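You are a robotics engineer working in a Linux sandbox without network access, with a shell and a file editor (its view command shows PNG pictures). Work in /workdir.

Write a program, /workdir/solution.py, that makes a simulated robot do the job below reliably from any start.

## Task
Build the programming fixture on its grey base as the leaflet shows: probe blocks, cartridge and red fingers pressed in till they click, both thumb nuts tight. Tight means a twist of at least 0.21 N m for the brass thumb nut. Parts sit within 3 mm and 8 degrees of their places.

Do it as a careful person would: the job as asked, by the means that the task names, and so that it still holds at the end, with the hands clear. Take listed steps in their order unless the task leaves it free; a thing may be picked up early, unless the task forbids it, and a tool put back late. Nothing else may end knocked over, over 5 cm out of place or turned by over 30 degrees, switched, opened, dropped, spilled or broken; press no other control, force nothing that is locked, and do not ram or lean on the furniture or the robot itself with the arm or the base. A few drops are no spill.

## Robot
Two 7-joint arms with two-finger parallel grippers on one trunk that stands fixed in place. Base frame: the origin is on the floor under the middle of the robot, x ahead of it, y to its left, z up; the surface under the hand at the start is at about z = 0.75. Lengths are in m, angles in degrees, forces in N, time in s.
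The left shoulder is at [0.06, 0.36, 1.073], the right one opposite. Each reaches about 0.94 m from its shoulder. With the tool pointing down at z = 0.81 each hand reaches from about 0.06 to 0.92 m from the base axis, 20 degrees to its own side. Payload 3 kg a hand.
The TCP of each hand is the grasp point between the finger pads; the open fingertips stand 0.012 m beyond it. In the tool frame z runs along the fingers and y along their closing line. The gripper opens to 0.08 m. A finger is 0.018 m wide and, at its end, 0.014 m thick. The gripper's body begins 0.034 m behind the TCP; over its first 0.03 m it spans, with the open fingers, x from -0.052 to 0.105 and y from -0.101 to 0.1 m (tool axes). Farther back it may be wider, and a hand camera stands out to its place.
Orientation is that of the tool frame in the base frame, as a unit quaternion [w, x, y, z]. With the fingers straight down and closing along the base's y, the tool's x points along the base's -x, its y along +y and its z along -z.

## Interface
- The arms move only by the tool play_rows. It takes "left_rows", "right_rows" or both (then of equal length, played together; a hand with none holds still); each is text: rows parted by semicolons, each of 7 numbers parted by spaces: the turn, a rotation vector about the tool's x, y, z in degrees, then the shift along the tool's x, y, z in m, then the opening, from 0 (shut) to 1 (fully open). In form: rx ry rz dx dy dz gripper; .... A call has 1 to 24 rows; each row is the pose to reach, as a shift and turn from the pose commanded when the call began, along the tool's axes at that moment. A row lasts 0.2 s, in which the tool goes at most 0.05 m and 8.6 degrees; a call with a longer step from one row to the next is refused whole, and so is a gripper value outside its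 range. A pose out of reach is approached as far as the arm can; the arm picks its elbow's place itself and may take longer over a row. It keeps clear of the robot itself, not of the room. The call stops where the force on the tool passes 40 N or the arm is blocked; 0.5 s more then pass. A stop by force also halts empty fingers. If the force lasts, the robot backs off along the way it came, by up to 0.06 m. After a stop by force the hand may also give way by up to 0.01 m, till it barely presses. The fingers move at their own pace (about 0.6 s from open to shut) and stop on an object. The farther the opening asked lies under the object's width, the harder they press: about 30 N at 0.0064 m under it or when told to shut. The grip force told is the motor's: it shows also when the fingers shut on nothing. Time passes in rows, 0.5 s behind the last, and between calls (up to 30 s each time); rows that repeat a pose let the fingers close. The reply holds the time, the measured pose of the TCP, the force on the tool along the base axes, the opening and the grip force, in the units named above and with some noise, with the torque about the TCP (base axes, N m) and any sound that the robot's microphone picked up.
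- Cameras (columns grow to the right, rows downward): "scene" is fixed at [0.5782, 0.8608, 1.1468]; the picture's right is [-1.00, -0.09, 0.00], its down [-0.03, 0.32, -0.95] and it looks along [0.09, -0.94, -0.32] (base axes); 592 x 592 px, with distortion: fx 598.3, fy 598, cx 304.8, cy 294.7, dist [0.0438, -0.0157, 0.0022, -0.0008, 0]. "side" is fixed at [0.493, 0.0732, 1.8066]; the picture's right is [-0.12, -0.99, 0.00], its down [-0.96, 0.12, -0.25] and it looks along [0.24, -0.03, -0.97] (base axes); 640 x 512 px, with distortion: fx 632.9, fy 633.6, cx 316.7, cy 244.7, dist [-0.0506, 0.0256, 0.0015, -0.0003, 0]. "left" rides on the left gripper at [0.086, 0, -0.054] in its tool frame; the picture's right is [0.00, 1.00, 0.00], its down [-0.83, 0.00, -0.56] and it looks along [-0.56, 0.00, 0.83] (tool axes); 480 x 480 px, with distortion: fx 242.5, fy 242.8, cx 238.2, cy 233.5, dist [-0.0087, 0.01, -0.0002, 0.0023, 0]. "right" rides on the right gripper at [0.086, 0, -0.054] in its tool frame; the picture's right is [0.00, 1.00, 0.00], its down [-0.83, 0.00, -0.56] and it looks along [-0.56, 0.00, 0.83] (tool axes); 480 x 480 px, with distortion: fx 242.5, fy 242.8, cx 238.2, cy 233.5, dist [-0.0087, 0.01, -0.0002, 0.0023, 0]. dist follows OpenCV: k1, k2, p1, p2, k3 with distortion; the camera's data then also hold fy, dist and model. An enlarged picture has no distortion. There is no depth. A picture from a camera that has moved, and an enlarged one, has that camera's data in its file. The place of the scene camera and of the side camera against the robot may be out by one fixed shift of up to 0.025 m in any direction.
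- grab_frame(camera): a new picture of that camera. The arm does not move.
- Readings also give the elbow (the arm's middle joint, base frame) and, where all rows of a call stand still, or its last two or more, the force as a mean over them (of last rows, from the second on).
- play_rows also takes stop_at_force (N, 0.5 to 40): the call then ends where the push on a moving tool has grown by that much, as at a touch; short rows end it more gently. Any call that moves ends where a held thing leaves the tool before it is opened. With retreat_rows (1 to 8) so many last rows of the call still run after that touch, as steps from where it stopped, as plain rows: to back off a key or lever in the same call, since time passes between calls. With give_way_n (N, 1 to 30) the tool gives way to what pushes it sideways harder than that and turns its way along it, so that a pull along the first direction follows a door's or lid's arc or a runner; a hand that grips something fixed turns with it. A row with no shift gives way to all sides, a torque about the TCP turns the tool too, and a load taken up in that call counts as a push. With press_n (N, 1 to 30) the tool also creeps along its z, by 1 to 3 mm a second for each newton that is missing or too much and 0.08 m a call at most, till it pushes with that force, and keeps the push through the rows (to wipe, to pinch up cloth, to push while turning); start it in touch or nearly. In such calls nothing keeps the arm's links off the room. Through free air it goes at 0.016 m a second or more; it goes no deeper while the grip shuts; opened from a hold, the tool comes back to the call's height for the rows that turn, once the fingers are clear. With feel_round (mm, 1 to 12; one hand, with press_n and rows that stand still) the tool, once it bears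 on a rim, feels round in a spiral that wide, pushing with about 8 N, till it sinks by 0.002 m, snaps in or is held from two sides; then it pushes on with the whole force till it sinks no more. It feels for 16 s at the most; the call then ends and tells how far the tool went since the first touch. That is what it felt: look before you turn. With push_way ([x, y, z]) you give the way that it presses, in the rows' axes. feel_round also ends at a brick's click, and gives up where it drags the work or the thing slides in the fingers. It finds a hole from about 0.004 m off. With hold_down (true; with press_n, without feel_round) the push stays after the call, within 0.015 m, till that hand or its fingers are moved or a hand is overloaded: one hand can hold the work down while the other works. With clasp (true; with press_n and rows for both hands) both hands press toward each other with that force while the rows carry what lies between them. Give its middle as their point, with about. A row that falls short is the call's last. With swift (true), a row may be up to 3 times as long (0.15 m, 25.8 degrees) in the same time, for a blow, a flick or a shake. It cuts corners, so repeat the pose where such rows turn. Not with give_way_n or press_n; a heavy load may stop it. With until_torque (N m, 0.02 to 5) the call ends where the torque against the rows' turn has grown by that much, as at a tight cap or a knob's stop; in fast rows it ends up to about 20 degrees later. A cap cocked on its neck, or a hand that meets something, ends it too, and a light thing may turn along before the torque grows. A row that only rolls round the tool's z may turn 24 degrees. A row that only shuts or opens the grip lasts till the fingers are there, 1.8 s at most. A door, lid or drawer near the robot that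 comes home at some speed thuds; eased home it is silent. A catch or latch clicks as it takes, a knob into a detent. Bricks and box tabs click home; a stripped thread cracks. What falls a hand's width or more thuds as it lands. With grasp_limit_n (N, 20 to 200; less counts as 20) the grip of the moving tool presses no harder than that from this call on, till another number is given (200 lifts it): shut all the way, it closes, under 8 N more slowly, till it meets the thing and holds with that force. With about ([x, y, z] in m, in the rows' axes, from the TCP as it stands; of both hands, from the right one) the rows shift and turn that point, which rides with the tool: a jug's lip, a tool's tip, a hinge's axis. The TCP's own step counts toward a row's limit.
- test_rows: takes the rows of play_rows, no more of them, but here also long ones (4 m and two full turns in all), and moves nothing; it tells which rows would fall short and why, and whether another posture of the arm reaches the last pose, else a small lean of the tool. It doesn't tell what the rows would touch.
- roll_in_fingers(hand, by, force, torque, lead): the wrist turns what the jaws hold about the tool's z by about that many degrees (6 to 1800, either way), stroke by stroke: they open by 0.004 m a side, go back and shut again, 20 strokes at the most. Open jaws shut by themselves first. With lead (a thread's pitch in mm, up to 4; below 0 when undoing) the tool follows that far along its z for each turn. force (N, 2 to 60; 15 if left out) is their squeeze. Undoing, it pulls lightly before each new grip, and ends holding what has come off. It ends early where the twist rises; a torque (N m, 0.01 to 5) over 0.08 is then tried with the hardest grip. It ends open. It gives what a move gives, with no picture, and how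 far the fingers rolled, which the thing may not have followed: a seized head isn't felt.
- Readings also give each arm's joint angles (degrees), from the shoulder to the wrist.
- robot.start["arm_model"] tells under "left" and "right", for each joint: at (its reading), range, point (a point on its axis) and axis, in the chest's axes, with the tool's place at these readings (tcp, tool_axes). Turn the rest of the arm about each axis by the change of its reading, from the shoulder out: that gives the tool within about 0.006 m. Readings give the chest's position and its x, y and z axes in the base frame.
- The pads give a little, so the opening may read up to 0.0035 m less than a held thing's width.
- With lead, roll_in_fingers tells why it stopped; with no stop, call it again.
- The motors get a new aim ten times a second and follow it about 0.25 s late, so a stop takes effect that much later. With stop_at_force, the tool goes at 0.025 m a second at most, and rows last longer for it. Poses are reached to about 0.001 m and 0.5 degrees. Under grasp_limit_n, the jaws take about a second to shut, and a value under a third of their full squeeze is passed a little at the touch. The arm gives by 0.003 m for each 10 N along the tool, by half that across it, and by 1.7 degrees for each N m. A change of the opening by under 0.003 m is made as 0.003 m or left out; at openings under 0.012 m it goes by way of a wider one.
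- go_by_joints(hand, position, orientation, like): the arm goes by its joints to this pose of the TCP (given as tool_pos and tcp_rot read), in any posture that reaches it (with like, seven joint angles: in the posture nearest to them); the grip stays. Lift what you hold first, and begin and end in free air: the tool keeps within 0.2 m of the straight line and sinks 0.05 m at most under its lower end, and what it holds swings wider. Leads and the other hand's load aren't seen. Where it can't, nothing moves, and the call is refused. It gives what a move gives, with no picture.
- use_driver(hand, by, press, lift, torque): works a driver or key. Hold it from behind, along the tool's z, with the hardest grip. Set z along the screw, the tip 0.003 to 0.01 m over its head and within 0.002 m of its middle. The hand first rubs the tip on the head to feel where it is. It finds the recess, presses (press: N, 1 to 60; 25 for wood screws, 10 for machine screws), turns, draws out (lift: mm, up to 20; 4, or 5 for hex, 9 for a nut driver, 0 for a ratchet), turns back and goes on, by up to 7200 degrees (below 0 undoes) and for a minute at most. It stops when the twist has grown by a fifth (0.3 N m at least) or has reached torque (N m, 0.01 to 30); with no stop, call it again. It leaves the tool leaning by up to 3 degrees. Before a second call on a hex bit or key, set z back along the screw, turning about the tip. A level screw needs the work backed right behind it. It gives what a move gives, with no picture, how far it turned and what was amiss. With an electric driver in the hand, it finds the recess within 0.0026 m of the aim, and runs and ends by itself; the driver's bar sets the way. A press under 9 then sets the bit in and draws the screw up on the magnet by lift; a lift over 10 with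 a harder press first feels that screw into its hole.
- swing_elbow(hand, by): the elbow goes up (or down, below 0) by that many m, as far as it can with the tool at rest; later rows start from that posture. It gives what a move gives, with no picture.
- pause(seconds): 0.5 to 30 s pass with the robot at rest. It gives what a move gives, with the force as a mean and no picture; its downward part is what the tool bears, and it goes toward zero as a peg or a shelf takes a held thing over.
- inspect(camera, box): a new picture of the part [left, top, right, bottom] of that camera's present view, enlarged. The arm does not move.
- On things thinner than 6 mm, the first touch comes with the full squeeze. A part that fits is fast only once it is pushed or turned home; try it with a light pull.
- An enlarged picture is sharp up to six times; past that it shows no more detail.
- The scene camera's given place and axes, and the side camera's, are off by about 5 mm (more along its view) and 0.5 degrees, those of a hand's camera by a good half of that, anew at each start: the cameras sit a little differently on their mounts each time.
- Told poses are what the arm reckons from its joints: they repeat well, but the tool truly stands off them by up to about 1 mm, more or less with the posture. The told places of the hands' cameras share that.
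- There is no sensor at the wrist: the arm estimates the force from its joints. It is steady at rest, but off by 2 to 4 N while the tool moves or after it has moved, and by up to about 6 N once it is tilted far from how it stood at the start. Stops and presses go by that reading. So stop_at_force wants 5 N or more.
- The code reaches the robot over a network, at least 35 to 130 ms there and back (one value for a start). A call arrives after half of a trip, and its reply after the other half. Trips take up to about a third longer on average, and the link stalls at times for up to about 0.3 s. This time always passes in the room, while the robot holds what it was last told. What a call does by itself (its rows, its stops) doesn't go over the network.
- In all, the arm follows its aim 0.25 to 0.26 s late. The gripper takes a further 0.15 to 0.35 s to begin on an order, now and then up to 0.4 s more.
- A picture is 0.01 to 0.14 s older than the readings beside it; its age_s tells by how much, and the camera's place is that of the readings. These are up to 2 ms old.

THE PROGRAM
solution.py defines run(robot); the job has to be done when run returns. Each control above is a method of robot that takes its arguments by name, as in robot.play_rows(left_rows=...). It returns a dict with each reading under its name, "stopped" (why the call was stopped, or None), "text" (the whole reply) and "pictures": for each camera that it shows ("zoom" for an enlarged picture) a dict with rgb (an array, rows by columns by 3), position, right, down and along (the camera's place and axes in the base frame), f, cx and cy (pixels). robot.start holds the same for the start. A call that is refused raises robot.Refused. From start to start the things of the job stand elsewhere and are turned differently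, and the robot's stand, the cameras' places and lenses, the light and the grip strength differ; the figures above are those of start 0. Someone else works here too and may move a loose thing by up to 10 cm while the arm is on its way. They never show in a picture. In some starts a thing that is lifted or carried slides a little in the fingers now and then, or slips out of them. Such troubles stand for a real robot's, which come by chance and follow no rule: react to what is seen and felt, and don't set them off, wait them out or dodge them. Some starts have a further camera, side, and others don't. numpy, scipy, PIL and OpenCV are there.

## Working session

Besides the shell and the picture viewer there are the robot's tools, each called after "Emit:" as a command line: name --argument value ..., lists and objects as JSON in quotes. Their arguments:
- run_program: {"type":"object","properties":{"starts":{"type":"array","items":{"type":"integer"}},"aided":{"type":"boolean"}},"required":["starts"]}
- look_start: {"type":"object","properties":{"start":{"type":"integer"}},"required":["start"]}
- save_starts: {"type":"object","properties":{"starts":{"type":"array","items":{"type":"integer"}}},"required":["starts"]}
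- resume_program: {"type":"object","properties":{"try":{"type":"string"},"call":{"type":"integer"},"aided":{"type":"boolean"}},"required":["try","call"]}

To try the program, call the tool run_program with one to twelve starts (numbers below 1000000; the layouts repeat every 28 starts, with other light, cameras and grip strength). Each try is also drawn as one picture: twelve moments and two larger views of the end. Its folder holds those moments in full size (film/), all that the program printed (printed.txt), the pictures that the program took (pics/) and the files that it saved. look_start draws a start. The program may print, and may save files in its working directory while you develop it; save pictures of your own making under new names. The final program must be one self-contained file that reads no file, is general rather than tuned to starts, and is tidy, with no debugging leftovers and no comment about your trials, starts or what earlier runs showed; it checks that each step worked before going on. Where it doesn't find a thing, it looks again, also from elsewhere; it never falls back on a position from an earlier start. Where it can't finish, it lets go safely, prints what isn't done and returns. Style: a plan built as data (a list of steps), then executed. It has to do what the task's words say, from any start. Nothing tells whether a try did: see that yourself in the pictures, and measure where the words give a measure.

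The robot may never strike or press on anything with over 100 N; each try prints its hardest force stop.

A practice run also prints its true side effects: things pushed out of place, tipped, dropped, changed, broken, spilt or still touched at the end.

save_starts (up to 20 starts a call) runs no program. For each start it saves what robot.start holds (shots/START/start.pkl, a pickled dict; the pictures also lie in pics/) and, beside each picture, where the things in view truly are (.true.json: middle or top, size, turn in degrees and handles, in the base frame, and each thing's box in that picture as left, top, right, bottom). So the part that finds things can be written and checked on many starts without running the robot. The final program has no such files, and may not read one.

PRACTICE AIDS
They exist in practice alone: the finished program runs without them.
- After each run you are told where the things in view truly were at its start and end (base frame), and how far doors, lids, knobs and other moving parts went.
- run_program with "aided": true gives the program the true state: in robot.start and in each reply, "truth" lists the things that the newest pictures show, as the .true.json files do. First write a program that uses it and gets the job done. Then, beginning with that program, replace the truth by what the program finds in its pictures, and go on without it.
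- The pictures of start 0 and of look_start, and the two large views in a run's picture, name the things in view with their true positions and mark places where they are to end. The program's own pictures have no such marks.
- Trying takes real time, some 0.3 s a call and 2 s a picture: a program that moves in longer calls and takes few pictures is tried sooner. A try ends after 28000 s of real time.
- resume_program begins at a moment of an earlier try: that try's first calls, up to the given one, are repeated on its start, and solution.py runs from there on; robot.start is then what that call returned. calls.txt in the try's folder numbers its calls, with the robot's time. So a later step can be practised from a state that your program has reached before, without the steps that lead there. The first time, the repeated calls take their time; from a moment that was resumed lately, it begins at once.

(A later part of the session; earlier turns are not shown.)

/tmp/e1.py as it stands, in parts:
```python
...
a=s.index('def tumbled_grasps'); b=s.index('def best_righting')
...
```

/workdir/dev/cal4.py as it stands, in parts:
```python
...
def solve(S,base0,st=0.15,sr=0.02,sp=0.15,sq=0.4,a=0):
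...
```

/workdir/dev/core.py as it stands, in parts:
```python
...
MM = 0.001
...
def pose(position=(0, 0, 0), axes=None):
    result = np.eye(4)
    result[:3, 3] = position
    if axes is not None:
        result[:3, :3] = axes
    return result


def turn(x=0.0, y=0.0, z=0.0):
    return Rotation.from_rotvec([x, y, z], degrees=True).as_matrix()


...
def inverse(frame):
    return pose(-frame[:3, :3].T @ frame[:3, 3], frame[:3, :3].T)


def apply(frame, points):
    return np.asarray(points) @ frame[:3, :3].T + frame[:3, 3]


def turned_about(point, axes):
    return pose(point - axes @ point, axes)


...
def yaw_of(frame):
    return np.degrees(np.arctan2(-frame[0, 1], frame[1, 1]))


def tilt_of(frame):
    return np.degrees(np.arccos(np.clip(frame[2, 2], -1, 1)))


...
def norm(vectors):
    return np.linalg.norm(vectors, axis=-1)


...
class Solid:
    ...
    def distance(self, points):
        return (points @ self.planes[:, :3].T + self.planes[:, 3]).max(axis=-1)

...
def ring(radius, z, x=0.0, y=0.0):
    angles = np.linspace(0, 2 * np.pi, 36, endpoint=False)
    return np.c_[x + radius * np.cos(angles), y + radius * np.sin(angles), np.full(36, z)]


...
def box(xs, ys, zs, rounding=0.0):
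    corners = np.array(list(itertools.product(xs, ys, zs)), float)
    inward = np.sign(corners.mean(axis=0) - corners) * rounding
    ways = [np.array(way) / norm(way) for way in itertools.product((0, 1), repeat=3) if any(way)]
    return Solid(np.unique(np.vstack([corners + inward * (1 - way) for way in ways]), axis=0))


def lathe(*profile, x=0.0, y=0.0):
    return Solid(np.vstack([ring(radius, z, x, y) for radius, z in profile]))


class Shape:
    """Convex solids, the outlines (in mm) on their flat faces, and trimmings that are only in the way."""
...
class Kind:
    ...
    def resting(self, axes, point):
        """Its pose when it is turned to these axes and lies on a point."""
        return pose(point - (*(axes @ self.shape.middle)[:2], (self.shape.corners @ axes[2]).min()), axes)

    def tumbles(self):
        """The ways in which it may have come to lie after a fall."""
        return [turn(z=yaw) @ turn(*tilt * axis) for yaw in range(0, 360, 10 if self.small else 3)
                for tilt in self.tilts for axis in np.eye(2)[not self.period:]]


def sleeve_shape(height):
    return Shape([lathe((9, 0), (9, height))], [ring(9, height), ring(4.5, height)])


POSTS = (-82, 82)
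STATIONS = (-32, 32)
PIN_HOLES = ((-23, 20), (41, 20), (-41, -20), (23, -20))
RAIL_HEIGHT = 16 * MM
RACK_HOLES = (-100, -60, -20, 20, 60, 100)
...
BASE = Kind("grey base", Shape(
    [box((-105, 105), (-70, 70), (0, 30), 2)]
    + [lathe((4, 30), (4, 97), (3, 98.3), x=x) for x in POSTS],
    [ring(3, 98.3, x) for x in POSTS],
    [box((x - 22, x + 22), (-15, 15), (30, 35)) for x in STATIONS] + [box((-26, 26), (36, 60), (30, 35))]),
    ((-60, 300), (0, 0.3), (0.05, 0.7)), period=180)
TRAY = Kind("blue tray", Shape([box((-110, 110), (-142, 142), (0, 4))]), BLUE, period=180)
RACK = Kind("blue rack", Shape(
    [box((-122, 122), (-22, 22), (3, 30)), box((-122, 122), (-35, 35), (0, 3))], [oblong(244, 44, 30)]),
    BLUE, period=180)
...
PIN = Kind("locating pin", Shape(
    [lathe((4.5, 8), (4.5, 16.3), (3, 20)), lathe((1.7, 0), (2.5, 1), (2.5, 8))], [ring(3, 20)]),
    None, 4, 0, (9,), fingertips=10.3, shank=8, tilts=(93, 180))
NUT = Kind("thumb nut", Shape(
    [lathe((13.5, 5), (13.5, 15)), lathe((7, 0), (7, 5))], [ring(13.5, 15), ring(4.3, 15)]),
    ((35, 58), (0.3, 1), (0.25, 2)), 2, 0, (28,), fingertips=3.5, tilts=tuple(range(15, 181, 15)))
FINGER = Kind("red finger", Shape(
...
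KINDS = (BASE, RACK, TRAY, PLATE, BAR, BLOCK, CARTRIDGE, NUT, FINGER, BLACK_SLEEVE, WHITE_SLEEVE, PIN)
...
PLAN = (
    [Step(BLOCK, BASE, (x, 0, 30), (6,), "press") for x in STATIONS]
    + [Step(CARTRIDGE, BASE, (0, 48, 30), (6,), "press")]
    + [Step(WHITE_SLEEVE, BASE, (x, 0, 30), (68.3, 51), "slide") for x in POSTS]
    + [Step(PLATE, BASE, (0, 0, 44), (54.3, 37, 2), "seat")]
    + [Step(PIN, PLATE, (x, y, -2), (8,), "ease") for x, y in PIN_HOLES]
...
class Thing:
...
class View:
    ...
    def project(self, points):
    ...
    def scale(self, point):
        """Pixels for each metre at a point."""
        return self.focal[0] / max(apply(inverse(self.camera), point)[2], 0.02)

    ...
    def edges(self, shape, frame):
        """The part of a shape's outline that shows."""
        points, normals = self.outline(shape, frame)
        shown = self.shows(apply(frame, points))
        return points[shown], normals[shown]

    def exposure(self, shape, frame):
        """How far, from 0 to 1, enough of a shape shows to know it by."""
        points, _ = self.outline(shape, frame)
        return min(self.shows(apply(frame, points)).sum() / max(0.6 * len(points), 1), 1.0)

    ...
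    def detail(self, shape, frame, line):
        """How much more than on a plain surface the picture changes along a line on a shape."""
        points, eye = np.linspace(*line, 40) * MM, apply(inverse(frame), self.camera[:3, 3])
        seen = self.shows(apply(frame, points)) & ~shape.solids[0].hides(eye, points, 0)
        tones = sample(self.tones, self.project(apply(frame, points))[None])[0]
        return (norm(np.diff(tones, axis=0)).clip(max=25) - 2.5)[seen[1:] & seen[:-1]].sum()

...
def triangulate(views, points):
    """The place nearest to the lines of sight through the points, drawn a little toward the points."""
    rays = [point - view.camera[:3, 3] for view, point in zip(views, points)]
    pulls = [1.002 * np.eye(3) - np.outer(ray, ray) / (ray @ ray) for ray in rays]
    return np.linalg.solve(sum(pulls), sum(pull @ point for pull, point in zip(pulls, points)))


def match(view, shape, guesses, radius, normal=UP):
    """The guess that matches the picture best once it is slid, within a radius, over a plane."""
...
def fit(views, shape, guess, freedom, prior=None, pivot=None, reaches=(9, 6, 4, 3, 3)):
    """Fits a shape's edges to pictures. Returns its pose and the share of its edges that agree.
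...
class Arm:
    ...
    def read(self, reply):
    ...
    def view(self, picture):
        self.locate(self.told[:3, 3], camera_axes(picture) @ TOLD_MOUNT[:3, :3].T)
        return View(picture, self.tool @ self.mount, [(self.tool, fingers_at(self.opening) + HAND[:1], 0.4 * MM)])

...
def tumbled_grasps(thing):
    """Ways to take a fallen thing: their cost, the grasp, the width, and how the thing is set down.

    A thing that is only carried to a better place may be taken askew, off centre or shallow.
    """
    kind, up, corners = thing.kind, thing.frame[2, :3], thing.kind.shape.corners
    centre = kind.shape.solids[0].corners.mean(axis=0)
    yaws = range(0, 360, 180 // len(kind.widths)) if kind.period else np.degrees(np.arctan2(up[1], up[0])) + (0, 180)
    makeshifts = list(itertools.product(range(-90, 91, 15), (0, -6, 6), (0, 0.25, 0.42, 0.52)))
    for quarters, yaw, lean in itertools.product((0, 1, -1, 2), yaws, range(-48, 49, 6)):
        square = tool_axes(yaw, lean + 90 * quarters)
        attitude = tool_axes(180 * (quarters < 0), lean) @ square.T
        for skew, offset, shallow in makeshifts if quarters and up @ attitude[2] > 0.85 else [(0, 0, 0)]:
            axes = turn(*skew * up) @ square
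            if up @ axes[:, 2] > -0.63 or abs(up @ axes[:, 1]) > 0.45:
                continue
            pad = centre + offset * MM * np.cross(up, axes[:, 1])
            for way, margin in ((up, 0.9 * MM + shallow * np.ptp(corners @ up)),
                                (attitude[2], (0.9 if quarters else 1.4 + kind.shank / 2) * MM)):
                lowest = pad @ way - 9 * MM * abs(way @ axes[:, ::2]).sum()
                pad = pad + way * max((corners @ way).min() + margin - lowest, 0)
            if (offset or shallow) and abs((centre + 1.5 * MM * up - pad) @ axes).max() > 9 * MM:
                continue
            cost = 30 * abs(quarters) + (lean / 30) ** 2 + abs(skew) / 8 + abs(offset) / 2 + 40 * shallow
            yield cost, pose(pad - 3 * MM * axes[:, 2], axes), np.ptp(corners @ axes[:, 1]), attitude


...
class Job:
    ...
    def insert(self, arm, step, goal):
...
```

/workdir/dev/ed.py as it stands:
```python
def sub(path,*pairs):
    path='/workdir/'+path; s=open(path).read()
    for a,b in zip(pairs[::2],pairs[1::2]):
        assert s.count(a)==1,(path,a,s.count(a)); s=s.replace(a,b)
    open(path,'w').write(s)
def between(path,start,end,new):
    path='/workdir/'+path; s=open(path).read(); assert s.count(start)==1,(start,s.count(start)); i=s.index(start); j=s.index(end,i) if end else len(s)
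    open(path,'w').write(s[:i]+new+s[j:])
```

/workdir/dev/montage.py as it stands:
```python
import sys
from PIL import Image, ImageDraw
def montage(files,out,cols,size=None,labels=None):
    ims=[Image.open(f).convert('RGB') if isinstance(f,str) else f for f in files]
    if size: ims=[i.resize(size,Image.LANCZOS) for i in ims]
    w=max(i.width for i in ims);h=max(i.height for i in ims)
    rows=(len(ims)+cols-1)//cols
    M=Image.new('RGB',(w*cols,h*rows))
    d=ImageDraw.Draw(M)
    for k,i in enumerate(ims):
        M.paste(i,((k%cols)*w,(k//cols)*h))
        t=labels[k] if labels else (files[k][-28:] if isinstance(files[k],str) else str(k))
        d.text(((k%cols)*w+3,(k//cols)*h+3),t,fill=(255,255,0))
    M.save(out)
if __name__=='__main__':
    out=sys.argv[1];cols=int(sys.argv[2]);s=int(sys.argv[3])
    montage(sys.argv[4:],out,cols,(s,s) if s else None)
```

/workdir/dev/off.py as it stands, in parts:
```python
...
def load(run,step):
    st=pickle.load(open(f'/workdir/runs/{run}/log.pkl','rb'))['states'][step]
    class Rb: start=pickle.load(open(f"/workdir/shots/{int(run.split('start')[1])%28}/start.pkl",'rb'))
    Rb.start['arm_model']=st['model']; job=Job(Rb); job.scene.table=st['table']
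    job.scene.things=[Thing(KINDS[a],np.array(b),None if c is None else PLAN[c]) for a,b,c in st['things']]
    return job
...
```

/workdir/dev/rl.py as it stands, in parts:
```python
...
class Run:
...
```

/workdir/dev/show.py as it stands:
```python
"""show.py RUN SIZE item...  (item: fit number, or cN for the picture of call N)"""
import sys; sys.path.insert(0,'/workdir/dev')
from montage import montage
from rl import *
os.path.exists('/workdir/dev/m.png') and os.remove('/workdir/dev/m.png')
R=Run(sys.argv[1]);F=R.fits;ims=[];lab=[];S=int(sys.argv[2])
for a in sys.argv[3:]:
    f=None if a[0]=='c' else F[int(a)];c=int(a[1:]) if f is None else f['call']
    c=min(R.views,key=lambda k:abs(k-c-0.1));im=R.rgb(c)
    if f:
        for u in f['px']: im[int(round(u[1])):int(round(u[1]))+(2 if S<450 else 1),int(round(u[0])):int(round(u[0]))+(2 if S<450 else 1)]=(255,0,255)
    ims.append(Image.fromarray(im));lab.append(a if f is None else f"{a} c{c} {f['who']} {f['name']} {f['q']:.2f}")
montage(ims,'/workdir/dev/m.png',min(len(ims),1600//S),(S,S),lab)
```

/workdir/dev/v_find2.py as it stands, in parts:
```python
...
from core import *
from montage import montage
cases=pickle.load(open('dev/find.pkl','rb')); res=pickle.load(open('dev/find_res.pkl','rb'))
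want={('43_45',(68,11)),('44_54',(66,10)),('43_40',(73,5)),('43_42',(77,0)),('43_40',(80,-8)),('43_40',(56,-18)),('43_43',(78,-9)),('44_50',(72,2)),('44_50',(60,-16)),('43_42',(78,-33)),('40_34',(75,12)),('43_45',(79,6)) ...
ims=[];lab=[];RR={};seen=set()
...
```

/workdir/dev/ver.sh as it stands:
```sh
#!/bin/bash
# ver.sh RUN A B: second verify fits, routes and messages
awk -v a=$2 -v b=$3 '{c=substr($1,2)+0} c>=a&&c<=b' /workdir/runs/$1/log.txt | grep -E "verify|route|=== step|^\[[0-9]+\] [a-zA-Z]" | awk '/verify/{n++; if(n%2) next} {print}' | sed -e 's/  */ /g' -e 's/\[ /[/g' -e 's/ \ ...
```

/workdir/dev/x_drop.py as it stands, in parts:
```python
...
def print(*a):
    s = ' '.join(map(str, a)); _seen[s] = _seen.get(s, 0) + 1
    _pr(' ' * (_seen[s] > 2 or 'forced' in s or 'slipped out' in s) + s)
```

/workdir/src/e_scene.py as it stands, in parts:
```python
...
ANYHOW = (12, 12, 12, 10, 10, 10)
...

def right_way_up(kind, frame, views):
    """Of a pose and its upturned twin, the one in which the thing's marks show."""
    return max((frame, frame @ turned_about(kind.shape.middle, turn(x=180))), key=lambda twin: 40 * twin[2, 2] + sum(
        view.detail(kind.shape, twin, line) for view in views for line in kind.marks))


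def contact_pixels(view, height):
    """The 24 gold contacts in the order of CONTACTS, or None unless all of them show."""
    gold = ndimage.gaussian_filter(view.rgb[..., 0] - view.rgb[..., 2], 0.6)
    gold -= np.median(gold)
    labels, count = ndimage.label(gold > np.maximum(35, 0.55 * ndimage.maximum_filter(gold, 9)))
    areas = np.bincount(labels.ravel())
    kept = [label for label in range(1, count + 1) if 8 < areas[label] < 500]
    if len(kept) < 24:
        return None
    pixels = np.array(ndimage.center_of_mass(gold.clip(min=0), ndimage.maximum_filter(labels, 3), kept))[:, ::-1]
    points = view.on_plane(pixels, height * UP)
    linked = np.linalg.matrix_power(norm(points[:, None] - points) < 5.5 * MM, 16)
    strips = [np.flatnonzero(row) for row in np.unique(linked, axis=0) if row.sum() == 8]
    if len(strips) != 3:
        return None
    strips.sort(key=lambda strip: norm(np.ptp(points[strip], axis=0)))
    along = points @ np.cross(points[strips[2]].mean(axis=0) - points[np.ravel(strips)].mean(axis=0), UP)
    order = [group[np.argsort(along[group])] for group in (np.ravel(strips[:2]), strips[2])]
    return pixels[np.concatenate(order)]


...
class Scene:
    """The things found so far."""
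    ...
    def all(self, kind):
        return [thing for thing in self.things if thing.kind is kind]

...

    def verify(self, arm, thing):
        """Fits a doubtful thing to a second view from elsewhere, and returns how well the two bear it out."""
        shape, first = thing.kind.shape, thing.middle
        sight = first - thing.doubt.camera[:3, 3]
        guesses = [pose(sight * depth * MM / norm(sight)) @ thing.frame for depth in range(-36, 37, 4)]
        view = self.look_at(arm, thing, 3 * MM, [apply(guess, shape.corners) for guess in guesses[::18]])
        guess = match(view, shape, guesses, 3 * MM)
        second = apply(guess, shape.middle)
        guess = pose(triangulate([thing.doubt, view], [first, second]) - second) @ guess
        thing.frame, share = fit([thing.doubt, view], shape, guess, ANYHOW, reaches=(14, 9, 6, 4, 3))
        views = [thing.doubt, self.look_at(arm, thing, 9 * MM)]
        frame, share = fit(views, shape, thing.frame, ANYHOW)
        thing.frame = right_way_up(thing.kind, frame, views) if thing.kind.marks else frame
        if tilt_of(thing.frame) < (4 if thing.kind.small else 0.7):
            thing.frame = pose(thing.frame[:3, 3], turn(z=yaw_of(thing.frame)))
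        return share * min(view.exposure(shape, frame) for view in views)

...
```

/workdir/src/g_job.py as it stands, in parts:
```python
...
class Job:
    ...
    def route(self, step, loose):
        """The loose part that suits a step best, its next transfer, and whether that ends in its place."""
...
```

```bash
cd /workdir; python3 dev/show.py 045_start68 380 288 856 997 1562 2388 362 2273 2325; grep -n "route" runs/045_start68/log.txt | awk -F'[][]' '$2>=1400 && $2<=3400' | cut -c1-200
```

```text
4035:[2943]   route [787.24 -73.21 762.86] right tilt 177 final False goal [ 569.97 -200.13  770.01] 180 cost 112.9 width 0.009081596078679621 lean 12 yaw 76 -> 5 slack 300 at [ 3.73 -5.06  4.99]
4599:[3339]   route [766.25  17.   803.41] right tilt 100 final False goal [ 560.58 -203.55  754.51] 90 cost 47.4 width 0.010813218261125714 lean 30 yaw 66 -> 5 slack 319 at [-13.79  -1.02  17.15]
4613:[3350]   route [832.62 280.76 766.01] left tilt 0 final True goal [770.   121.86 800.01] 0 cost 0.0 width 0.018000000000000002 lean 0 yaw -9 -> -20 slack 57 at [-0. -0. 23.]
```

View /workdir/dev/m.png

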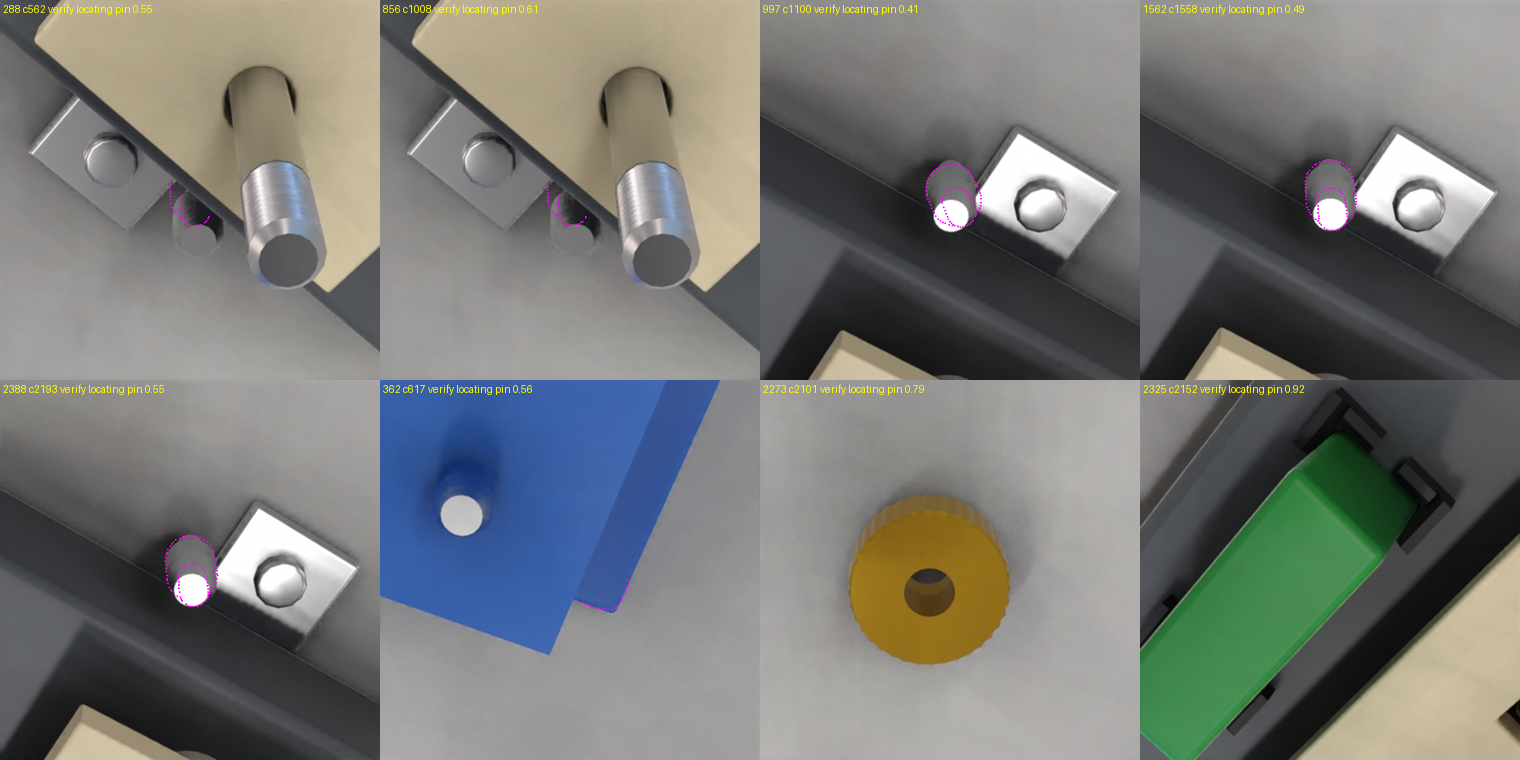

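```bash
cd /workdir; cat > /tmp/t.py <<'EOF'
import sys; sys.path.insert(0,'/workdir/dev')
from rl import *
import core; from core import *
np.set_printoptions(precision=1,suppress=True,linewidth=200)
R=Run('045_start68'); a,b=R.view(562),R.view(1100)
def tri(p,q):
    rays=[a.rays(np.array(p)*a.size[0]/380)[0],b.rays(np.array(q)*b.size[0]/380)[0]]; eyes=[a.camera[:3,3],b.camera[:3,3]]
    P=[np.eye(3)-np.outer(r,r)/(r@r) for r in rays]; x=np.linalg.solve(sum(P),sum(m@e for m,e in zip(P,eyes))); return x*1e3, norm(P[0]@(x-eyes[0]))*1e3
for p,q in (((30,153),(357,192)),((126,229),(258,128)),((111,161),(281,209)),((200,240),(191,215))): print(tri(p,q))
import collections
seen=collections.defaultdict(set)
for r in sorted(glob.glob('/workdir/runs/04[0345]_*')):
    R=Run(os.path.basename(r))
    for f in R.fits:
        if f['who']=='identify' and f['call']>135:
            for t in f['truth']:
                c=t['centre']; z=round(c[2],3)
                if f['name']=='locating pin' and (t['tilt']>10 or z not in (0.782,0.802,0.803,0.781,0.801)) or f['name']!='locating pin' and t['tilt']>10:
                    seen[f['name']].add((r[-11:-8]+r[-2:],round(c[0]*50)*2,round(c[1]*50)*2,round(z*1e3),t['tilt']))
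for k,v in seen.items(): print(k,sorted(collections.Counter((x[4]//4*4,x[3]) for x in v).items()))
EOF
python3 /tmp/t.py
```

```text
(array([758.7, -86.5, 752.7]), np.float64(0.07605128542127679))
(array([781.6, -86.9, 751.6]), np.float64(0.14998768561750941))
(array([770. , -77. , 755.4]), np.float64(0.03231770547553565))
(array([787.6, -73. , 770. ]), np.float64(0.11105612691986588))
locating pin [((0, 760), 7), ((8, 803), 1), ((8, 806), 1), ((12, 817), 1), ((20, 806), 1), ((88, 754), 18), ((88, 755), 29), ((88, 758), 1), ((88, 784), 2), ((88, 785), 11), ((88, 800), 2), ((88, 801), 3), ((88, 804), 2), ((88, 805), 7), ((92, 804), 1), ((96, 802), 1), ((100, 802), 3), ((100, 804), 1), ((116, 803), 1), ((180, 760), 2), ((180, 806), 2)]
red finger [((76, 756), 2), ((88, 758), 1), ((88, 788), 1), ((180, 768), 3)]
white sleeve [((88, 758), 4), ((88, 762), 1), ((180, 757), 1)]
black sleeve [((88, 758), 7), ((88, 762), 4), ((88, 808), 1)]
probe block [((16, 794), 1), ((20, 795), 1), ((64, 794), 1), ((88, 761), 3), ((88, 791), 1), ((180, 792), 1)]
thumb nut [((44, 757), 1), ((88, 764), 2), ((180, 757), 3), ((180, 839), 1)]
pressure bar [((16, 834), 1)]
```

```bash
cd /workdir; cat > /tmp/e.py <<'EOF'
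import sys; sys.path.insert(0,'/workdir/dev')
from ed import *
sub('src/b_parts.py','tilts=(93, 180))','tilts=(0, 93, 180))',
'''        return [turn(z=yaw) @ turn(*tilt * axis) for yaw in range(0, 360, 10 if self.small else 3)
                for tilt in self.tilts for axis in np.eye(2)[not self.period:]]''',
'''        return [turn(z=yaw) @ turn(*tilt * axis) for tilt in self.tilts for axis in np.eye(2)[not self.period:]
                for yaw in range(0, 360 if tilt % 180 else 1, 10 if self.small else 3)]''',
'[ring(9, height), ring(4.5, height)]','[ring(radius, z) for radius in (9, 4.5) for z in (0, height)]',
'''+ [box((-26, 26), (36, 60), (30, 35))]),''','''+ [box((-26, 26), (36, 60), (30, 35))]
    + [solid for x in CLAMPS for solid in (box((x - 12, x + 12), (-12, 12), (0, 2)), lathe((5, 2), (5, 5.5), x=x))]),''',
'STATIONS = (-32, 32)\n','STATIONS = (-32, 32)\nCLAMPS = (-116, 116)\n',
'''lathe((7, 0), (7, 5))], [ring(13.5, 15), ring(4.3, 15)]),''','''lathe((7, 0), (7, 5))],
    [ring(13.5, 15), ring(4.3, 15), ring(13.5, 5), ring(7, 0), ring(4.3, 0)]),''')
between('src/e_scene.py','def right_way_up(','def contact_pixels','')
sub('src/e_scene.py','''    def verify(self, arm, thing):''','''    def merit(self, kind, frame, share, views):
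        """How well a pose tells which way up a thing is: by its edges, its marks and its height."""
        marks = sum(view.detail(kind.shape, frame, line) for view in views for line in kind.marks)
        sunk = max(self.table - apply(frame, kind.shape.corners)[:, 2].min(), 0)
        return share + (marks + 40 * frame[2, 2]) / 1000 - 0.04 * sunk / MM

    def verify(self, arm, thing):''',
'''        frame, share = fit(views, shape, thing.frame, ANYHOW)
        thing.frame = right_way_up(thing.kind, frame, views) if thing.kind.marks else frame
''','''        upturned = thing.frame @ turned_about(shape.solids[0].corners.mean(axis=0), turn(x=180 * thing.kind.small))
        thing.frame, share = max((fit(views, shape, twin, ANYHOW) for twin in (thing.frame, upturned)),
                                 key=lambda result: self.merit(thing.kind, *result, views))
''','view.exposure(shape, frame) for view in views)','view.exposure(shape, thing.frame) for view in views)')
sub('src/f_grips.py','makeshifts if quarters and up @ attitude[2] > 0.85','makeshifts if up @ attitude[2] > 0.85')
EOF
python3 /tmp/e.py; python3 dev/build.py
cat > dev/t_twin.py <<'EOF'
import sys; sys.path.insert(0,'/workdir/dev')
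from rl import *
import core; from core import *
import collections
np.set_printoptions(precision=1,suppress=True,linewidth=200)
K={k.name:k for k in KINDS}; out=collections.defaultdict(list)
for r in sorted(glob.glob('/workdir/runs/04[1-9]_*')):
    try: R=Run(os.path.basename(r))
    except Exception: continue
    n=collections.Counter()
    for i,f in enumerate(R.fits):
        if f['who']!='verify' or not f['truth'] or not K[f['name']].small or R.fits[i-1]['who']!='verify' or R.fits[i-1]['calls'][0]!=f['calls'][0]: continue
        k=K[f['name']]; m=apply(f['T'],k.shape.middle); t=min(f['truth'],key=lambda t:norm(m-t['centre']))
        if norm(m-t['centre'])>0.011 or 30<t['tilt']<150 or 30<tilt_of(f['T'])<150 or any(c not in R.files for c in f['calls']): continue
        key=(k.name,*np.round(t['centre'],2)); n[key]+=1
        if n[key]>3: continue
        views=[R.view(c) for c in f['calls']]; S=Scene(); S.things=[Thing(K[a],T) for a,T in R.views[f['call']]['things']]; S.table=S.all(BASE)[0].frame[2,3]
        for v in views: v.blockers+=[(o.frame,o.kind.shape.bulk,-0.7*MM) for o in S.things if norm(o.middle-m)<0.17]
        up=f['guess']@turned_about(k.shape.solids[0].corners.mean(axis=0),turn(x=180))
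        rs=[fit(views,k.shape,g,ANYHOW) for g in (f['guess'],up)]
        rs.sort(key=lambda r:abs(tilt_of(r[0])-t['tilt']))
        out[k.name,t['tilt']>90].append((round(S.merit(k,*rs[0],views)-S.merit(k,*rs[1],views),2).item(),round(rs[0][1],2)))
for k,v in sorted(out.items()): print(k,' '.join(f'{a:.2f}/{b*100:.0f}' for a,b in sorted(v)))
EOF
python3 dev/t_twin.py
```

```text
('black sleeve', False) 0.08/83 0.08/96 0.08/97 0.08/98 0.08/98 0.08/99 0.09/95
('cartridge', False) 0.30/97
('locating pin', False) -0.57/0 -0.51/0 -0.51/0 -0.51/0 -0.50/0 -0.44/0 -0.42/0 -0.34/32 -0.34/37 -0.34/42 -0.32/37 -0.27/51 -0.07/52 -0.05/62 0.24/71 0.26/75 0.40/65 0.44/90 0.49/69 0.49/74 0.54/77 0.55/78 0.61/87 0.62/80 0.66/77 0.78/95
('locating pin', True) -0.24/43 -0.18/35 -0.15/32 -0.06/48 -0.01/57
('probe block', False) 1.03/88 1.05/89 1.05/91 1.06/81 1.07/92 1.09/82 1.14/96 1.15/86 1.15/96 1.16/93 1.19/76 1.23/74 1.24/85
('probe block', True) 0.05/67 0.05/76
('red finger', False) 0.48/90 0.49/92 0.53/78 0.53/91 0.54/98
('red finger', True) 1.03/73 1.12/68
('thumb nut', False) 0.35/71 0.36/81 0.37/79 0.38/84 0.40/79 0.41/84 0.41/84 0.41/85 0.41/90 0.42/87 0.42/88 0.43/86 0.47/95
('thumb nut', True) -0.21/44 -0.12/35 -0.12/35 -0.03/57 -0.03/62 -0.02/59
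('white sleeve', False) 0.08/91 0.08/94 0.08/96 0.08/97 0.08/99 0.09/98
```

```bash
cd /workdir; cat >> dev/t_twin.py <<'EOF'
montage(ims[:16],'/workdir/dev/m.png',6,(260,260),lab[:16])
EOF
python3 - <<'EOF'
s=open('/workdir/dev/t_twin.py').read()
s=s.replace("K={k.name","from montage import montage\nims=[];lab=[]\nK={k.name").replace("        out[k.name","""        if n[key]==1 and rs[0][1]>0 and S.merit(k,*rs[0],views)<S.merit(k,*rs[1],views):
            for v,c in zip(views,f['calls']):
                im=R.rgb(c).copy(); p,_=v.edges(k.shape,rs[0][0]); px=v.project(apply(rs[0][0],p)).round().astype(int)
                for u in px: im[u[1]:u[1]+2,u[0]:u[0]+2]=(255,0,255)
                cx,cy=v.project(m).astype(int); h=int(k.shape.size.max()*0.95*v.scale(m))
                ims.append(Image.fromarray(im).crop((cx-h,cy-h,cx+h,cy+h))); lab.append(f"{r[-11:-8]} {r[-2:]} c{c} {rs[0][1]:.2f} {rs[1][1]:.2f}")
        out[k.name""")
open('/workdir/dev/t_twin.py','w').write(s)
EOF
python3 dev/t_twin.py >/dev/null
```

```text
(no output)
```

View /workdir/dev/m.png

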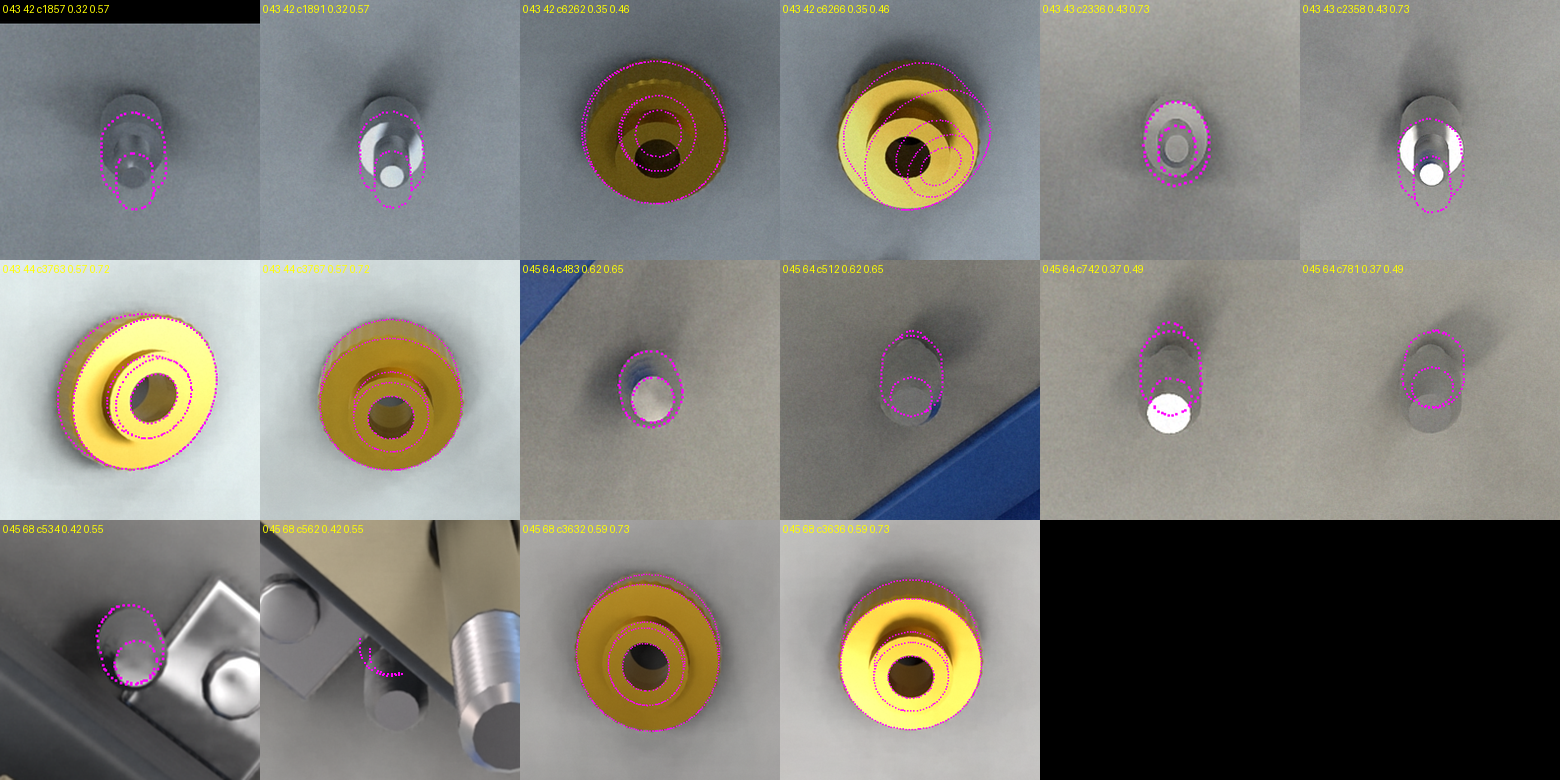

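```bash
cd /workdir; cat > /tmp/t.py <<'EOF'
import sys; sys.path.insert(0,'/workdir/dev')
from rl import *
import core; from core import *
R=Run('045_start68'); f=R.fits[3939]; views=[R.view(c) for c in f['calls']]
up=f['T']@turned_about(np.array([0,0,0.01]),turn(x=180))
for r in (7.7,8,8.3):
  for h in (4.5,5,5.5):
    sh=Shape([lathe((13.5, 5), (13.5, 15)), lathe((r, 5-h), (r, 5))],[ring(13.5, 15), ring(4.3, 15), ring(13.5, 5), ring(r, 5-h), ring(4.3, 5-h)])
    T,q=fit(views,sh,up,ANYHOW); print(r,h,round(q,2),round(tilt_of(T),1),end=' | ')
EOF
python3 /tmp/t.py
cat > /tmp/e.py <<'EOF'
import sys; sys.path.insert(0,'/workdir/dev')
from ed import *
sub('src/b_parts.py','lathe((7, 0), (7, 5))]','lathe((8, 0), (8, 5))]','ring(7, 0)','ring(8, 0)',
'''(2.5, 8))], [ring(3, 20)]),''','''(2.5, 8))],
    [ring(3, 20), ring(4.5, 8), ring(1.7, 0)]),''')
sub('src/e_scene.py','''        upturned = thing.frame @ turned_about(shape.solids[0].corners.mean(axis=0), turn(x=180 * thing.kind.small))
        thing.frame, share = max((fit(views, shape, twin, ANYHOW) for twin in (thing.frame, upturned)),
                                 key=lambda result: self.merit(thing.kind, *result, views))
''','''        twin = thing.frame @ turned_about(shape.middle, turn(x=180 * thing.kind.small))
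        middles = [apply(match(view, shape, [twin], 8 * MM), shape.middle) for view in views]
        twin = pose(triangulate(views, middles) - thing.middle) @ twin
        thing.frame, share = max((fit(views, shape, guess, ANYHOW) for guess in (thing.frame, twin)),
                                 key=lambda result: self.merit(thing.kind, *result, views))
''')
sub('dev/t_twin.py',"up=f['guess']@turned_about(k.shape.solids[0].corners.mean(axis=0),turn(x=180))","up=f['guess']@turned_about(k.shape.middle,turn(x=180)); up=pose(triangulate(views,[apply(match(v,k.shape,[up],8*MM),k.shape.middle) for v in views])-apply(up,k.shape.middle))@up")
EOF
python3 /tmp/e.py; python3 dev/build.py; echo; python3 dev/t_twin.py
```

```text
7.7 4.5 0.57 179.7 | 7.7 5 0.57 179.7 | 7.7 5.5 0.64 179.6 | 8 4.5 0.84 179.6 | 8 5 0.84 179.7 | 8 5.5 0.83 179.2 | 8.3 4.5 0.61 179.6 | 8.3 5 0.58 179.7 | 8.3 5.5 0.6 179.6 | 
('black sleeve', False) 0.08/83 0.08/96 0.08/97 0.08/98 0.08/98 0.08/99 0.09/95
('cartridge', False) 0.30/97
('locating pin', False) 0.02/54 0.06/56 0.20/65 0.26/74 0.31/74 0.33/77 0.34/71 0.35/78 0.39/69 0.39/90 0.40/75 0.40/77 0.40/81 0.41/80 0.41/83 0.45/81 0.48/90 0.49/86 0.50/75 0.50/95 0.52/86 0.54/83 0.58/88 0.61/89 0.62/87 0.86/78
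('locating pin', True) 0.06/63 0.19/85 0.29/83 0.30/88 0.38/86
('probe block', False) 1.03/88 1.05/89 1.05/91 1.07/92 1.14/81 1.14/96 1.15/86 1.15/96 1.16/82 1.16/93 1.19/76 1.23/74 1.24/85
('probe block', True) 0.05/67 0.05/76
('red finger', False) 0.54/78 0.68/91 0.70/90 0.82/92 0.99/98
('red finger', True) 0.36/68 0.77/73
('thumb nut', False) 0.36/71 0.38/81 0.39/79 0.40/84 0.42/79 0.43/84 0.43/84 0.43/88 0.44/85 0.44/87 0.44/90 0.45/86 0.49/95
('thumb nut', True) -0.11/36 -0.10/35 0.05/65 0.10/75 0.14/73 0.22/83
('white sleeve', False) 0.07/94 0.08/91 0.08/96 0.08/97 0.08/99 0.09/98
```

```bash
cd /workdir; cat dev/off.py; cat dev/t_map.py; dev/ver.sh 045_start64 400 2000 | awk '!/q[0-4]/' | grep -E "route|longer|true-err \[-?[0-9] " | head -30
```

```text
"""offline Job from a saved state: job=load(run, step)"""
import sys,pickle; sys.path.insert(0,'/workdir/dev')
import core; from core import *
np.set_printoptions(precision=2,suppress=True,linewidth=170)
def load(run,step):
    st=pickle.load(open(f'/workdir/runs/{run}/log.pkl','rb'))['states'][step]
    class Rb: start=pickle.load(open(f"/workdir/shots/{int(run.split('start')[1])%28}/start.pkl",'rb'))
    Rb.start['arm_model']=st['model']; job=Job(Rb); job.scene.table=st['table']
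    job.scene.things=[Thing(KINDS[a],np.array(b),None if c is None else PLAN[c]) for a,b,c in st['things']]
    return job
def at(run,call):
    """offline Job with the things as they were at a view"""
    L=pickle.load(open(f'/workdir/runs/{run}/log.pkl','rb')); job=load(run,min(L['states'])); V=L['views']
    v=V[min(V,key=lambda k:abs(k-call-0.1))]; K={k.name:k for k in KINDS}
    job.scene.things=[Thing(K[n],f) for n,f in v['things']]; job.fits=L['fits']; job.truth=v['truth']
    return job
def why(job,arm,tool,width,without):
    cloud=job.scene.cloud(without); local=apply(inverse(tool),cloud); F=fingers_at(width+SPARE)
    tip=min(apply(tool,s.corners)[:,2].min() for s in F); m=cloud[:,2]>tip-0.8e-3
    d=np.min([s.distance(local[m])+2e-3 for s in F],axis=0); h=np.min([s.distance(local) for s in HAND],axis=0)
    return f"slack {arm.slack(tool)*1e3:.0f} clear {clearance(tool,width+SPARE,cloud,job.scene.table)*1e3:.1f} finger {d.min()*1e3:.1f}@{(cloud[m][d.argmin()]*1e3).round()} hand {h.min()*1e3:.1f}@{(cloud[h.argmin()]*1e3).round()}"
"""t_map.py RUN STEP TILT: map of route existence (count of 4 yaws)"""
import sys; sys.path.insert(0,'/workdir/dev')
import os; os.environ['OMP_NUM_THREADS']='1'; os.environ['OPENBLAS_NUM_THREADS']='1'
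from off import *
from multiprocessing import Pool
import time
run,st,tilt=sys.argv[1],int(sys.argv[2]),float(sys.argv[3])
job=load(run,st); step=PLAN[st]; k=step.kind; S=job.scene
t=[t for t in S.all(k) if not t.step][0]; job.holes=[Thing(k,t.frame)]; S.things.remove(t); base=list(S.things)
def inside(T):
    p=apply(T,k.shape.cloud)
    return any((s.distance(apply(inverse(o.frame),p))<-0.7e-3).any() for o in base for s in o.kind.shape.bulk)
def one(a):
    x,y=a; n=ok=0; rng=np.random.default_rng(int(x*1e3+y*1e6+1e7))
    for yaw in rng.uniform(0,360)+np.array([0,100]):
        S.things=list(base); p=np.array([x,y,0.]); p[2]=S.floor_under(k,p); T=k.resting(turn(z=yaw)@turn(x=tilt),p)
        if inside(T): continue
        n+=1; th=Thing(k,T); S.things=base+[th]
        try: job.route(step,[th]); ok+=1
        except Trouble: pass
    return ' ' if not n else '.' if ok==n else '#' if not ok else '+'
xs=np.arange(0.89,0.66,-0.02); ys=np.arange(0.24,-0.33,-0.03); t0=time.time()
with Pool() as P: r=P.map(one,[(x,y) for x in xs for y in ys],2)
print('y from 240 to -330 step 30',round(time.time()-t0),'s')
for i,x in enumerate(xs): print(round(x*1e3),' '.join(r[i*len(ys):(i+1)*len(ys)]))
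[463] fit#203 q58 [855 -167 783] tilt 169 true-err [1 -1 1] tilt 0
[512] fit#277 q65 [805 -152 764] tilt 179 true-err [0 -1 4] tilt 0
[512] route [843 -205 781] right tilt 0 final True goal [750 16 791] 0 cost 0 width 0 lean 8 yaw 10 -> -10 slack 41 at [0 -0 23]
[558] route [854 -167 781] right tilt 0 final True goal [749 79 791] 0 cost 1 width 0 lean 12 yaw 10 -> 10 slack 25 at [0 -1 23]
[608] route [822 -282 781] right tilt 0 final True goal [788 -1 791] 0 cost 5 width 0 lean 20 yaw -0 -> -40 slack 18 at [-0 -2 24]
[655] route [805 -152 764] right tilt 179 final False goal [600 -140 769] 180 cost 62 width 0 lean 18 yaw 20 -> 35 slack 262 at [-0 -0 4]
[987] route [606 -135 762] right tilt 177 final False goal [705 19 784] 90 cost 32 width 0 lean 42 yaw 38 -> -0 slack 133 at [-5 9 4]
[992] the locating pin is no longer where it was
[1065] fit#724 q52 [606 -135 762] tilt 178 true-err [0 -0 2] tilt 0
[1103] fit#760 q52 [605 -135 763] tilt 179 true-err [-0 -0 3] tilt 0
[1111] fit#764 q58 [745 -42 784] tilt 90 true-err [-3 -59 -17] tilt 0
[1146] fit#802 q53 [606 -135 763] tilt 175 true-err [0 -0 3] tilt 0
[1285] route [606 -135 763] right tilt 176 final False goal [705 19 784] 90 cost 32 width 0 lean 42 yaw -52 -> 0 slack 133 at [-4 10 4]
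[1293] the locating pin is no longer where it was
[1416] fit#1044 q54 [606 -135 762] tilt 178 true-err [0 -0 2] tilt 0
[1586] route [606 -135 762] right tilt 179 final False goal [705 19 784] 90 cost 32 width 0 lean 42 yaw 68 -> 0 slack 134 at [3 10 4]
[1590] the locating pin is no longer where it was
[1627] fit#1245 q54 [606 -135 764] tilt 175 true-err [0 -0 4] tilt 0
[1662] fit#1276 q51 [606 -135 762] tilt 179 true-err [0 -0 2] tilt 0
[1711] fit#1318 q58 [741 -36 787] tilt 88 true-err [-7 -53 -14] tilt 0
[1746] fit#1356 q52 [606 -136 763] tilt 171 true-err [0 -1 3] tilt 0
[1905] route [606 -135 764] right tilt 176 final False goal [705 19 784] 90 cost 33 width 0 lean 36 yaw 126 -> -0 slack 127 at [-6 9 4]
[1968] fit#1586 q69 [719 18 783] tilt 90 true-err [0 -0 -0] tilt 90
[1968] route [719 18 783] right tilt 90 final False goal [844 -205 771] 0 cost 8 width 0 lean -48 yaw 1 -> 120 slack 30 at [-11 0 20]
```

```bash
cd /workdir; cat > /tmp/t.py <<'EOF'
import sys; sys.path.insert(0,'/workdir/dev')
from off import *
import time
job=load('045_start68',9); S=job.scene; print([(t.middle*1e3,bool(t.step)) for t in S.all(PIN)])
S.things=[t for t in S.things if t.kind is not PIN or t.step]; base=list(S.things)
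job.holes=[Thing(PIN,pose((0.828,-0.219,0.772)))]
for p in ((787.6,-73),(787.6,-70.5),(820,-73),(730,-71),(693,0),(790,152),(805,-152)):
  for tl in (0,180):
    t=Thing(PIN,PIN.resting(turn(x=tl),np.array([*p,750])*MM)); S.things=base+[t]; t0=time.time()
    try:
        _,tr,fin=job.route(PLAN[9],[t]); T=t.frame@tr.grasp; print(p,tl,tr.arm.side,round(tr.cost),fin,tr.goal[:3,3]*1e3,round(tilt_of(tr.goal)),'yaw',round(yaw_of(T)),'z',T[:3,2],'head in tool',apply(inverse(tr.grasp),(0,0,0.0125))*1e3,round(time.time()-t0,1))
    except Trouble as e: print(p,tl,e)
EOF
python3 /tmp/t.py
```

```text
[(array([750.22,  80.67, 802.01]), True), (array([749.85,  16.73, 802.01]), True), (array([790.1 ,  -1.22, 802.01]), True)]
(787.6, -73) 0 right 60 False [ 828. -219.  772.] 0 yaw 75 z [ 0.05  0.2  -0.98] head in tool [-5.13 -0.    7.74] 4.9
(787.6, -73) 180 no hand can bring the locating pin to its place
(787.6, -70.5) 0 no hand can bring the locating pin to its place
(787.6, -70.5) 180 no hand can bring the locating pin to its place
(820, -73) 0 no hand can bring the locating pin to its place
(820, -73) 180 no hand can bring the locating pin to its place
(730, -71) 0 right 19 False [ 828. -219.  772.] 0 yaw 90 z [ 0.    0.1  -0.99] head in tool [-5.68 -0.    6.4 ] 4.0
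(730, -71) 180 right 36 False [705.    19.86 784.51] 90 yaw -90 z [-0.    0.74 -0.67] head in tool [ 1.56  0.   13.86] 0.8
(693, 0) 0 right 5 False [ 828. -219.  772.] 0 yaw 0 z [ 0.  0. -1.] head in tool [-6.    0.    5.27] 3.0
(693, 0) 180 left 77 False [ 569.97 -200.13  770.01] 180 yaw 0 z [ 0.1   0.   -0.99] head in tool [-5.62  0.    6.9 ] 2.4
(790, 152) 0 no hand can bring the locating pin to its place
(790, 152) 180 no hand can bring the locating pin to its place
(805, -152) 0 right 58 True [790.13  62.42 792.01] 0 yaw 130 z [ 0.26 -0.31 -0.91] head in tool [-2.29 -0.   12.14] 0.7
(805, -152) 180 right 128 False [ 569.97 -200.13  770.01] 180 yaw -30 z [ 0. -0. -1.] head in tool [-6.   0.  10.4] 1.2
```

```bash
cd /workdir; cat > dev/t_land.py <<'EOF'
"""where dropped things came to lie, and whether a route exists. t_land.py make|run"""
import sys; sys.path.insert(0,'/workdir/dev')
import os; os.environ['OMP_NUM_THREADS']='1'; os.environ['OPENBLAS_NUM_THREADS']='1'
from off import *
import glob,re
from multiprocessing import Pool
K={k.name:k for k in KINDS}
if sys.argv[1]=='make':
    out=[]
    for r in sorted(glob.glob('/workdir/runs/04[0-9]_*')):
        if not os.path.exists(r+'/log.pkl'): continue
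        L=pickle.load(open(r+'/log.pkl','rb')); V=L['views']
        if not L['states']: continue
        for c,name in re.findall(r'^\[(\d+)\] +the (.*) slipped out',open(r+'/log.txt').read(),re.M):
            c=int(c); k=K[name]; calls=sorted(x for x in V if x>c)[:300]
            if not calls or not k.small: continue
            things=V[calls[0]]['things']; known=[apply(T,k.shape.middle) for n,T in things if n==name]
            for x in calls:
                th=V[x]['truth']; th=th.get('things') if isinstance(th,dict) else th
                lost=[t for t in th or [] if (name in t['name'] or name=='red finger' and 'red' in t['name']) and all(norm(m-t['centre'])>0.008 for m in known)]
                if lost:
                    if not any(o[0][-2:]==r[-2:] and norm(o[3]-lost[0]['centre'])<0.004 for o in out): out.append((os.path.basename(r),c,name,np.array(lost[0]['centre']),lost[0]['tilt'],things))
                    break
    pickle.dump(out,open('/workdir/dev/land.pkl','wb')); print(len(out)); sys.exit()
cases=pickle.load(open('/workdir/dev/land.pkl','rb')); job=load('045_start68',9)
def setup(case,yaw):
    r,c,name,p,tilt,things=case; k=K[name]; S=job.scene
    S.things=[Thing(K[n],T) for n,T in things]; S.table=S.all(BASE)[0].frame[2,3]
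    ax=turn(z=yaw)@turn(x=tilt); t=Thing(k,pose(p-ax@k.shape.middle,ax))
    t.frame[2,3]+=max(S.table-apply(t.frame,k.shape.corners)[:,2].min(),0)
    rack=S.all(RACK)[0]; job.holes=[Thing(k,rack.frame@pose(MM*np.array((x,0,30-k.shank)))) for x in RACK_HOLES]
    pts=apply(t.frame,k.shape.cloud)
    if any((s.distance(apply(inverse(o.frame),pts))<-1.5e-3).any() for o in S.things for s in o.kind.shape.solids): return None
    S.things.append(t); return t
def one(case):
    res=''
    for yaw in (10,100,55,145,235,325,190,280):
        t=setup(case,yaw)
        if t is None or len(res)>=3: continue
        try: res+='s' if getattr(job.route([s for s in PLAN if s.kind is t.kind][-1],[t])[1],'width',1)==0 else '.'
        except Trouble: res+='#'
    return res
if __name__=='__main__':
    with Pool(2) as P: res=P.map(one,cases,2)
    print(len(cases),'expected unreachable',sum(r.count('#')/max(len(r),1) for r in res))
    for i,(c,r) in enumerate(zip(cases,res)):
        if r.strip('.'): print(i,c[0],c[2][:6],(c[3]*1e3).round(),c[4],r)
EOF
python3 dev/t_land.py make; time python3 dev/t_land.py run
```

```text
69
69 expected unreachable 6.333333333333333
3 043_start38 locati [818.  81. 785.] 90 ###
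8 043_start39 black  [853.  90. 762.] 0 ###
22 043_start44 thumb  [ 842. -598.  757.] 47 #..
24 043_start44 red fi [884. -60. 756.] 78 ###
25 043_start44 red fi [872. -56. 756.] 78 ###
39 044_start49 black  [887. -27. 758.] 90 ###
67 045_start68 locati [787. -73. 760.] 0 ###
real	1m58.192s
user	3m42.306s
sys	0m0.104s
```

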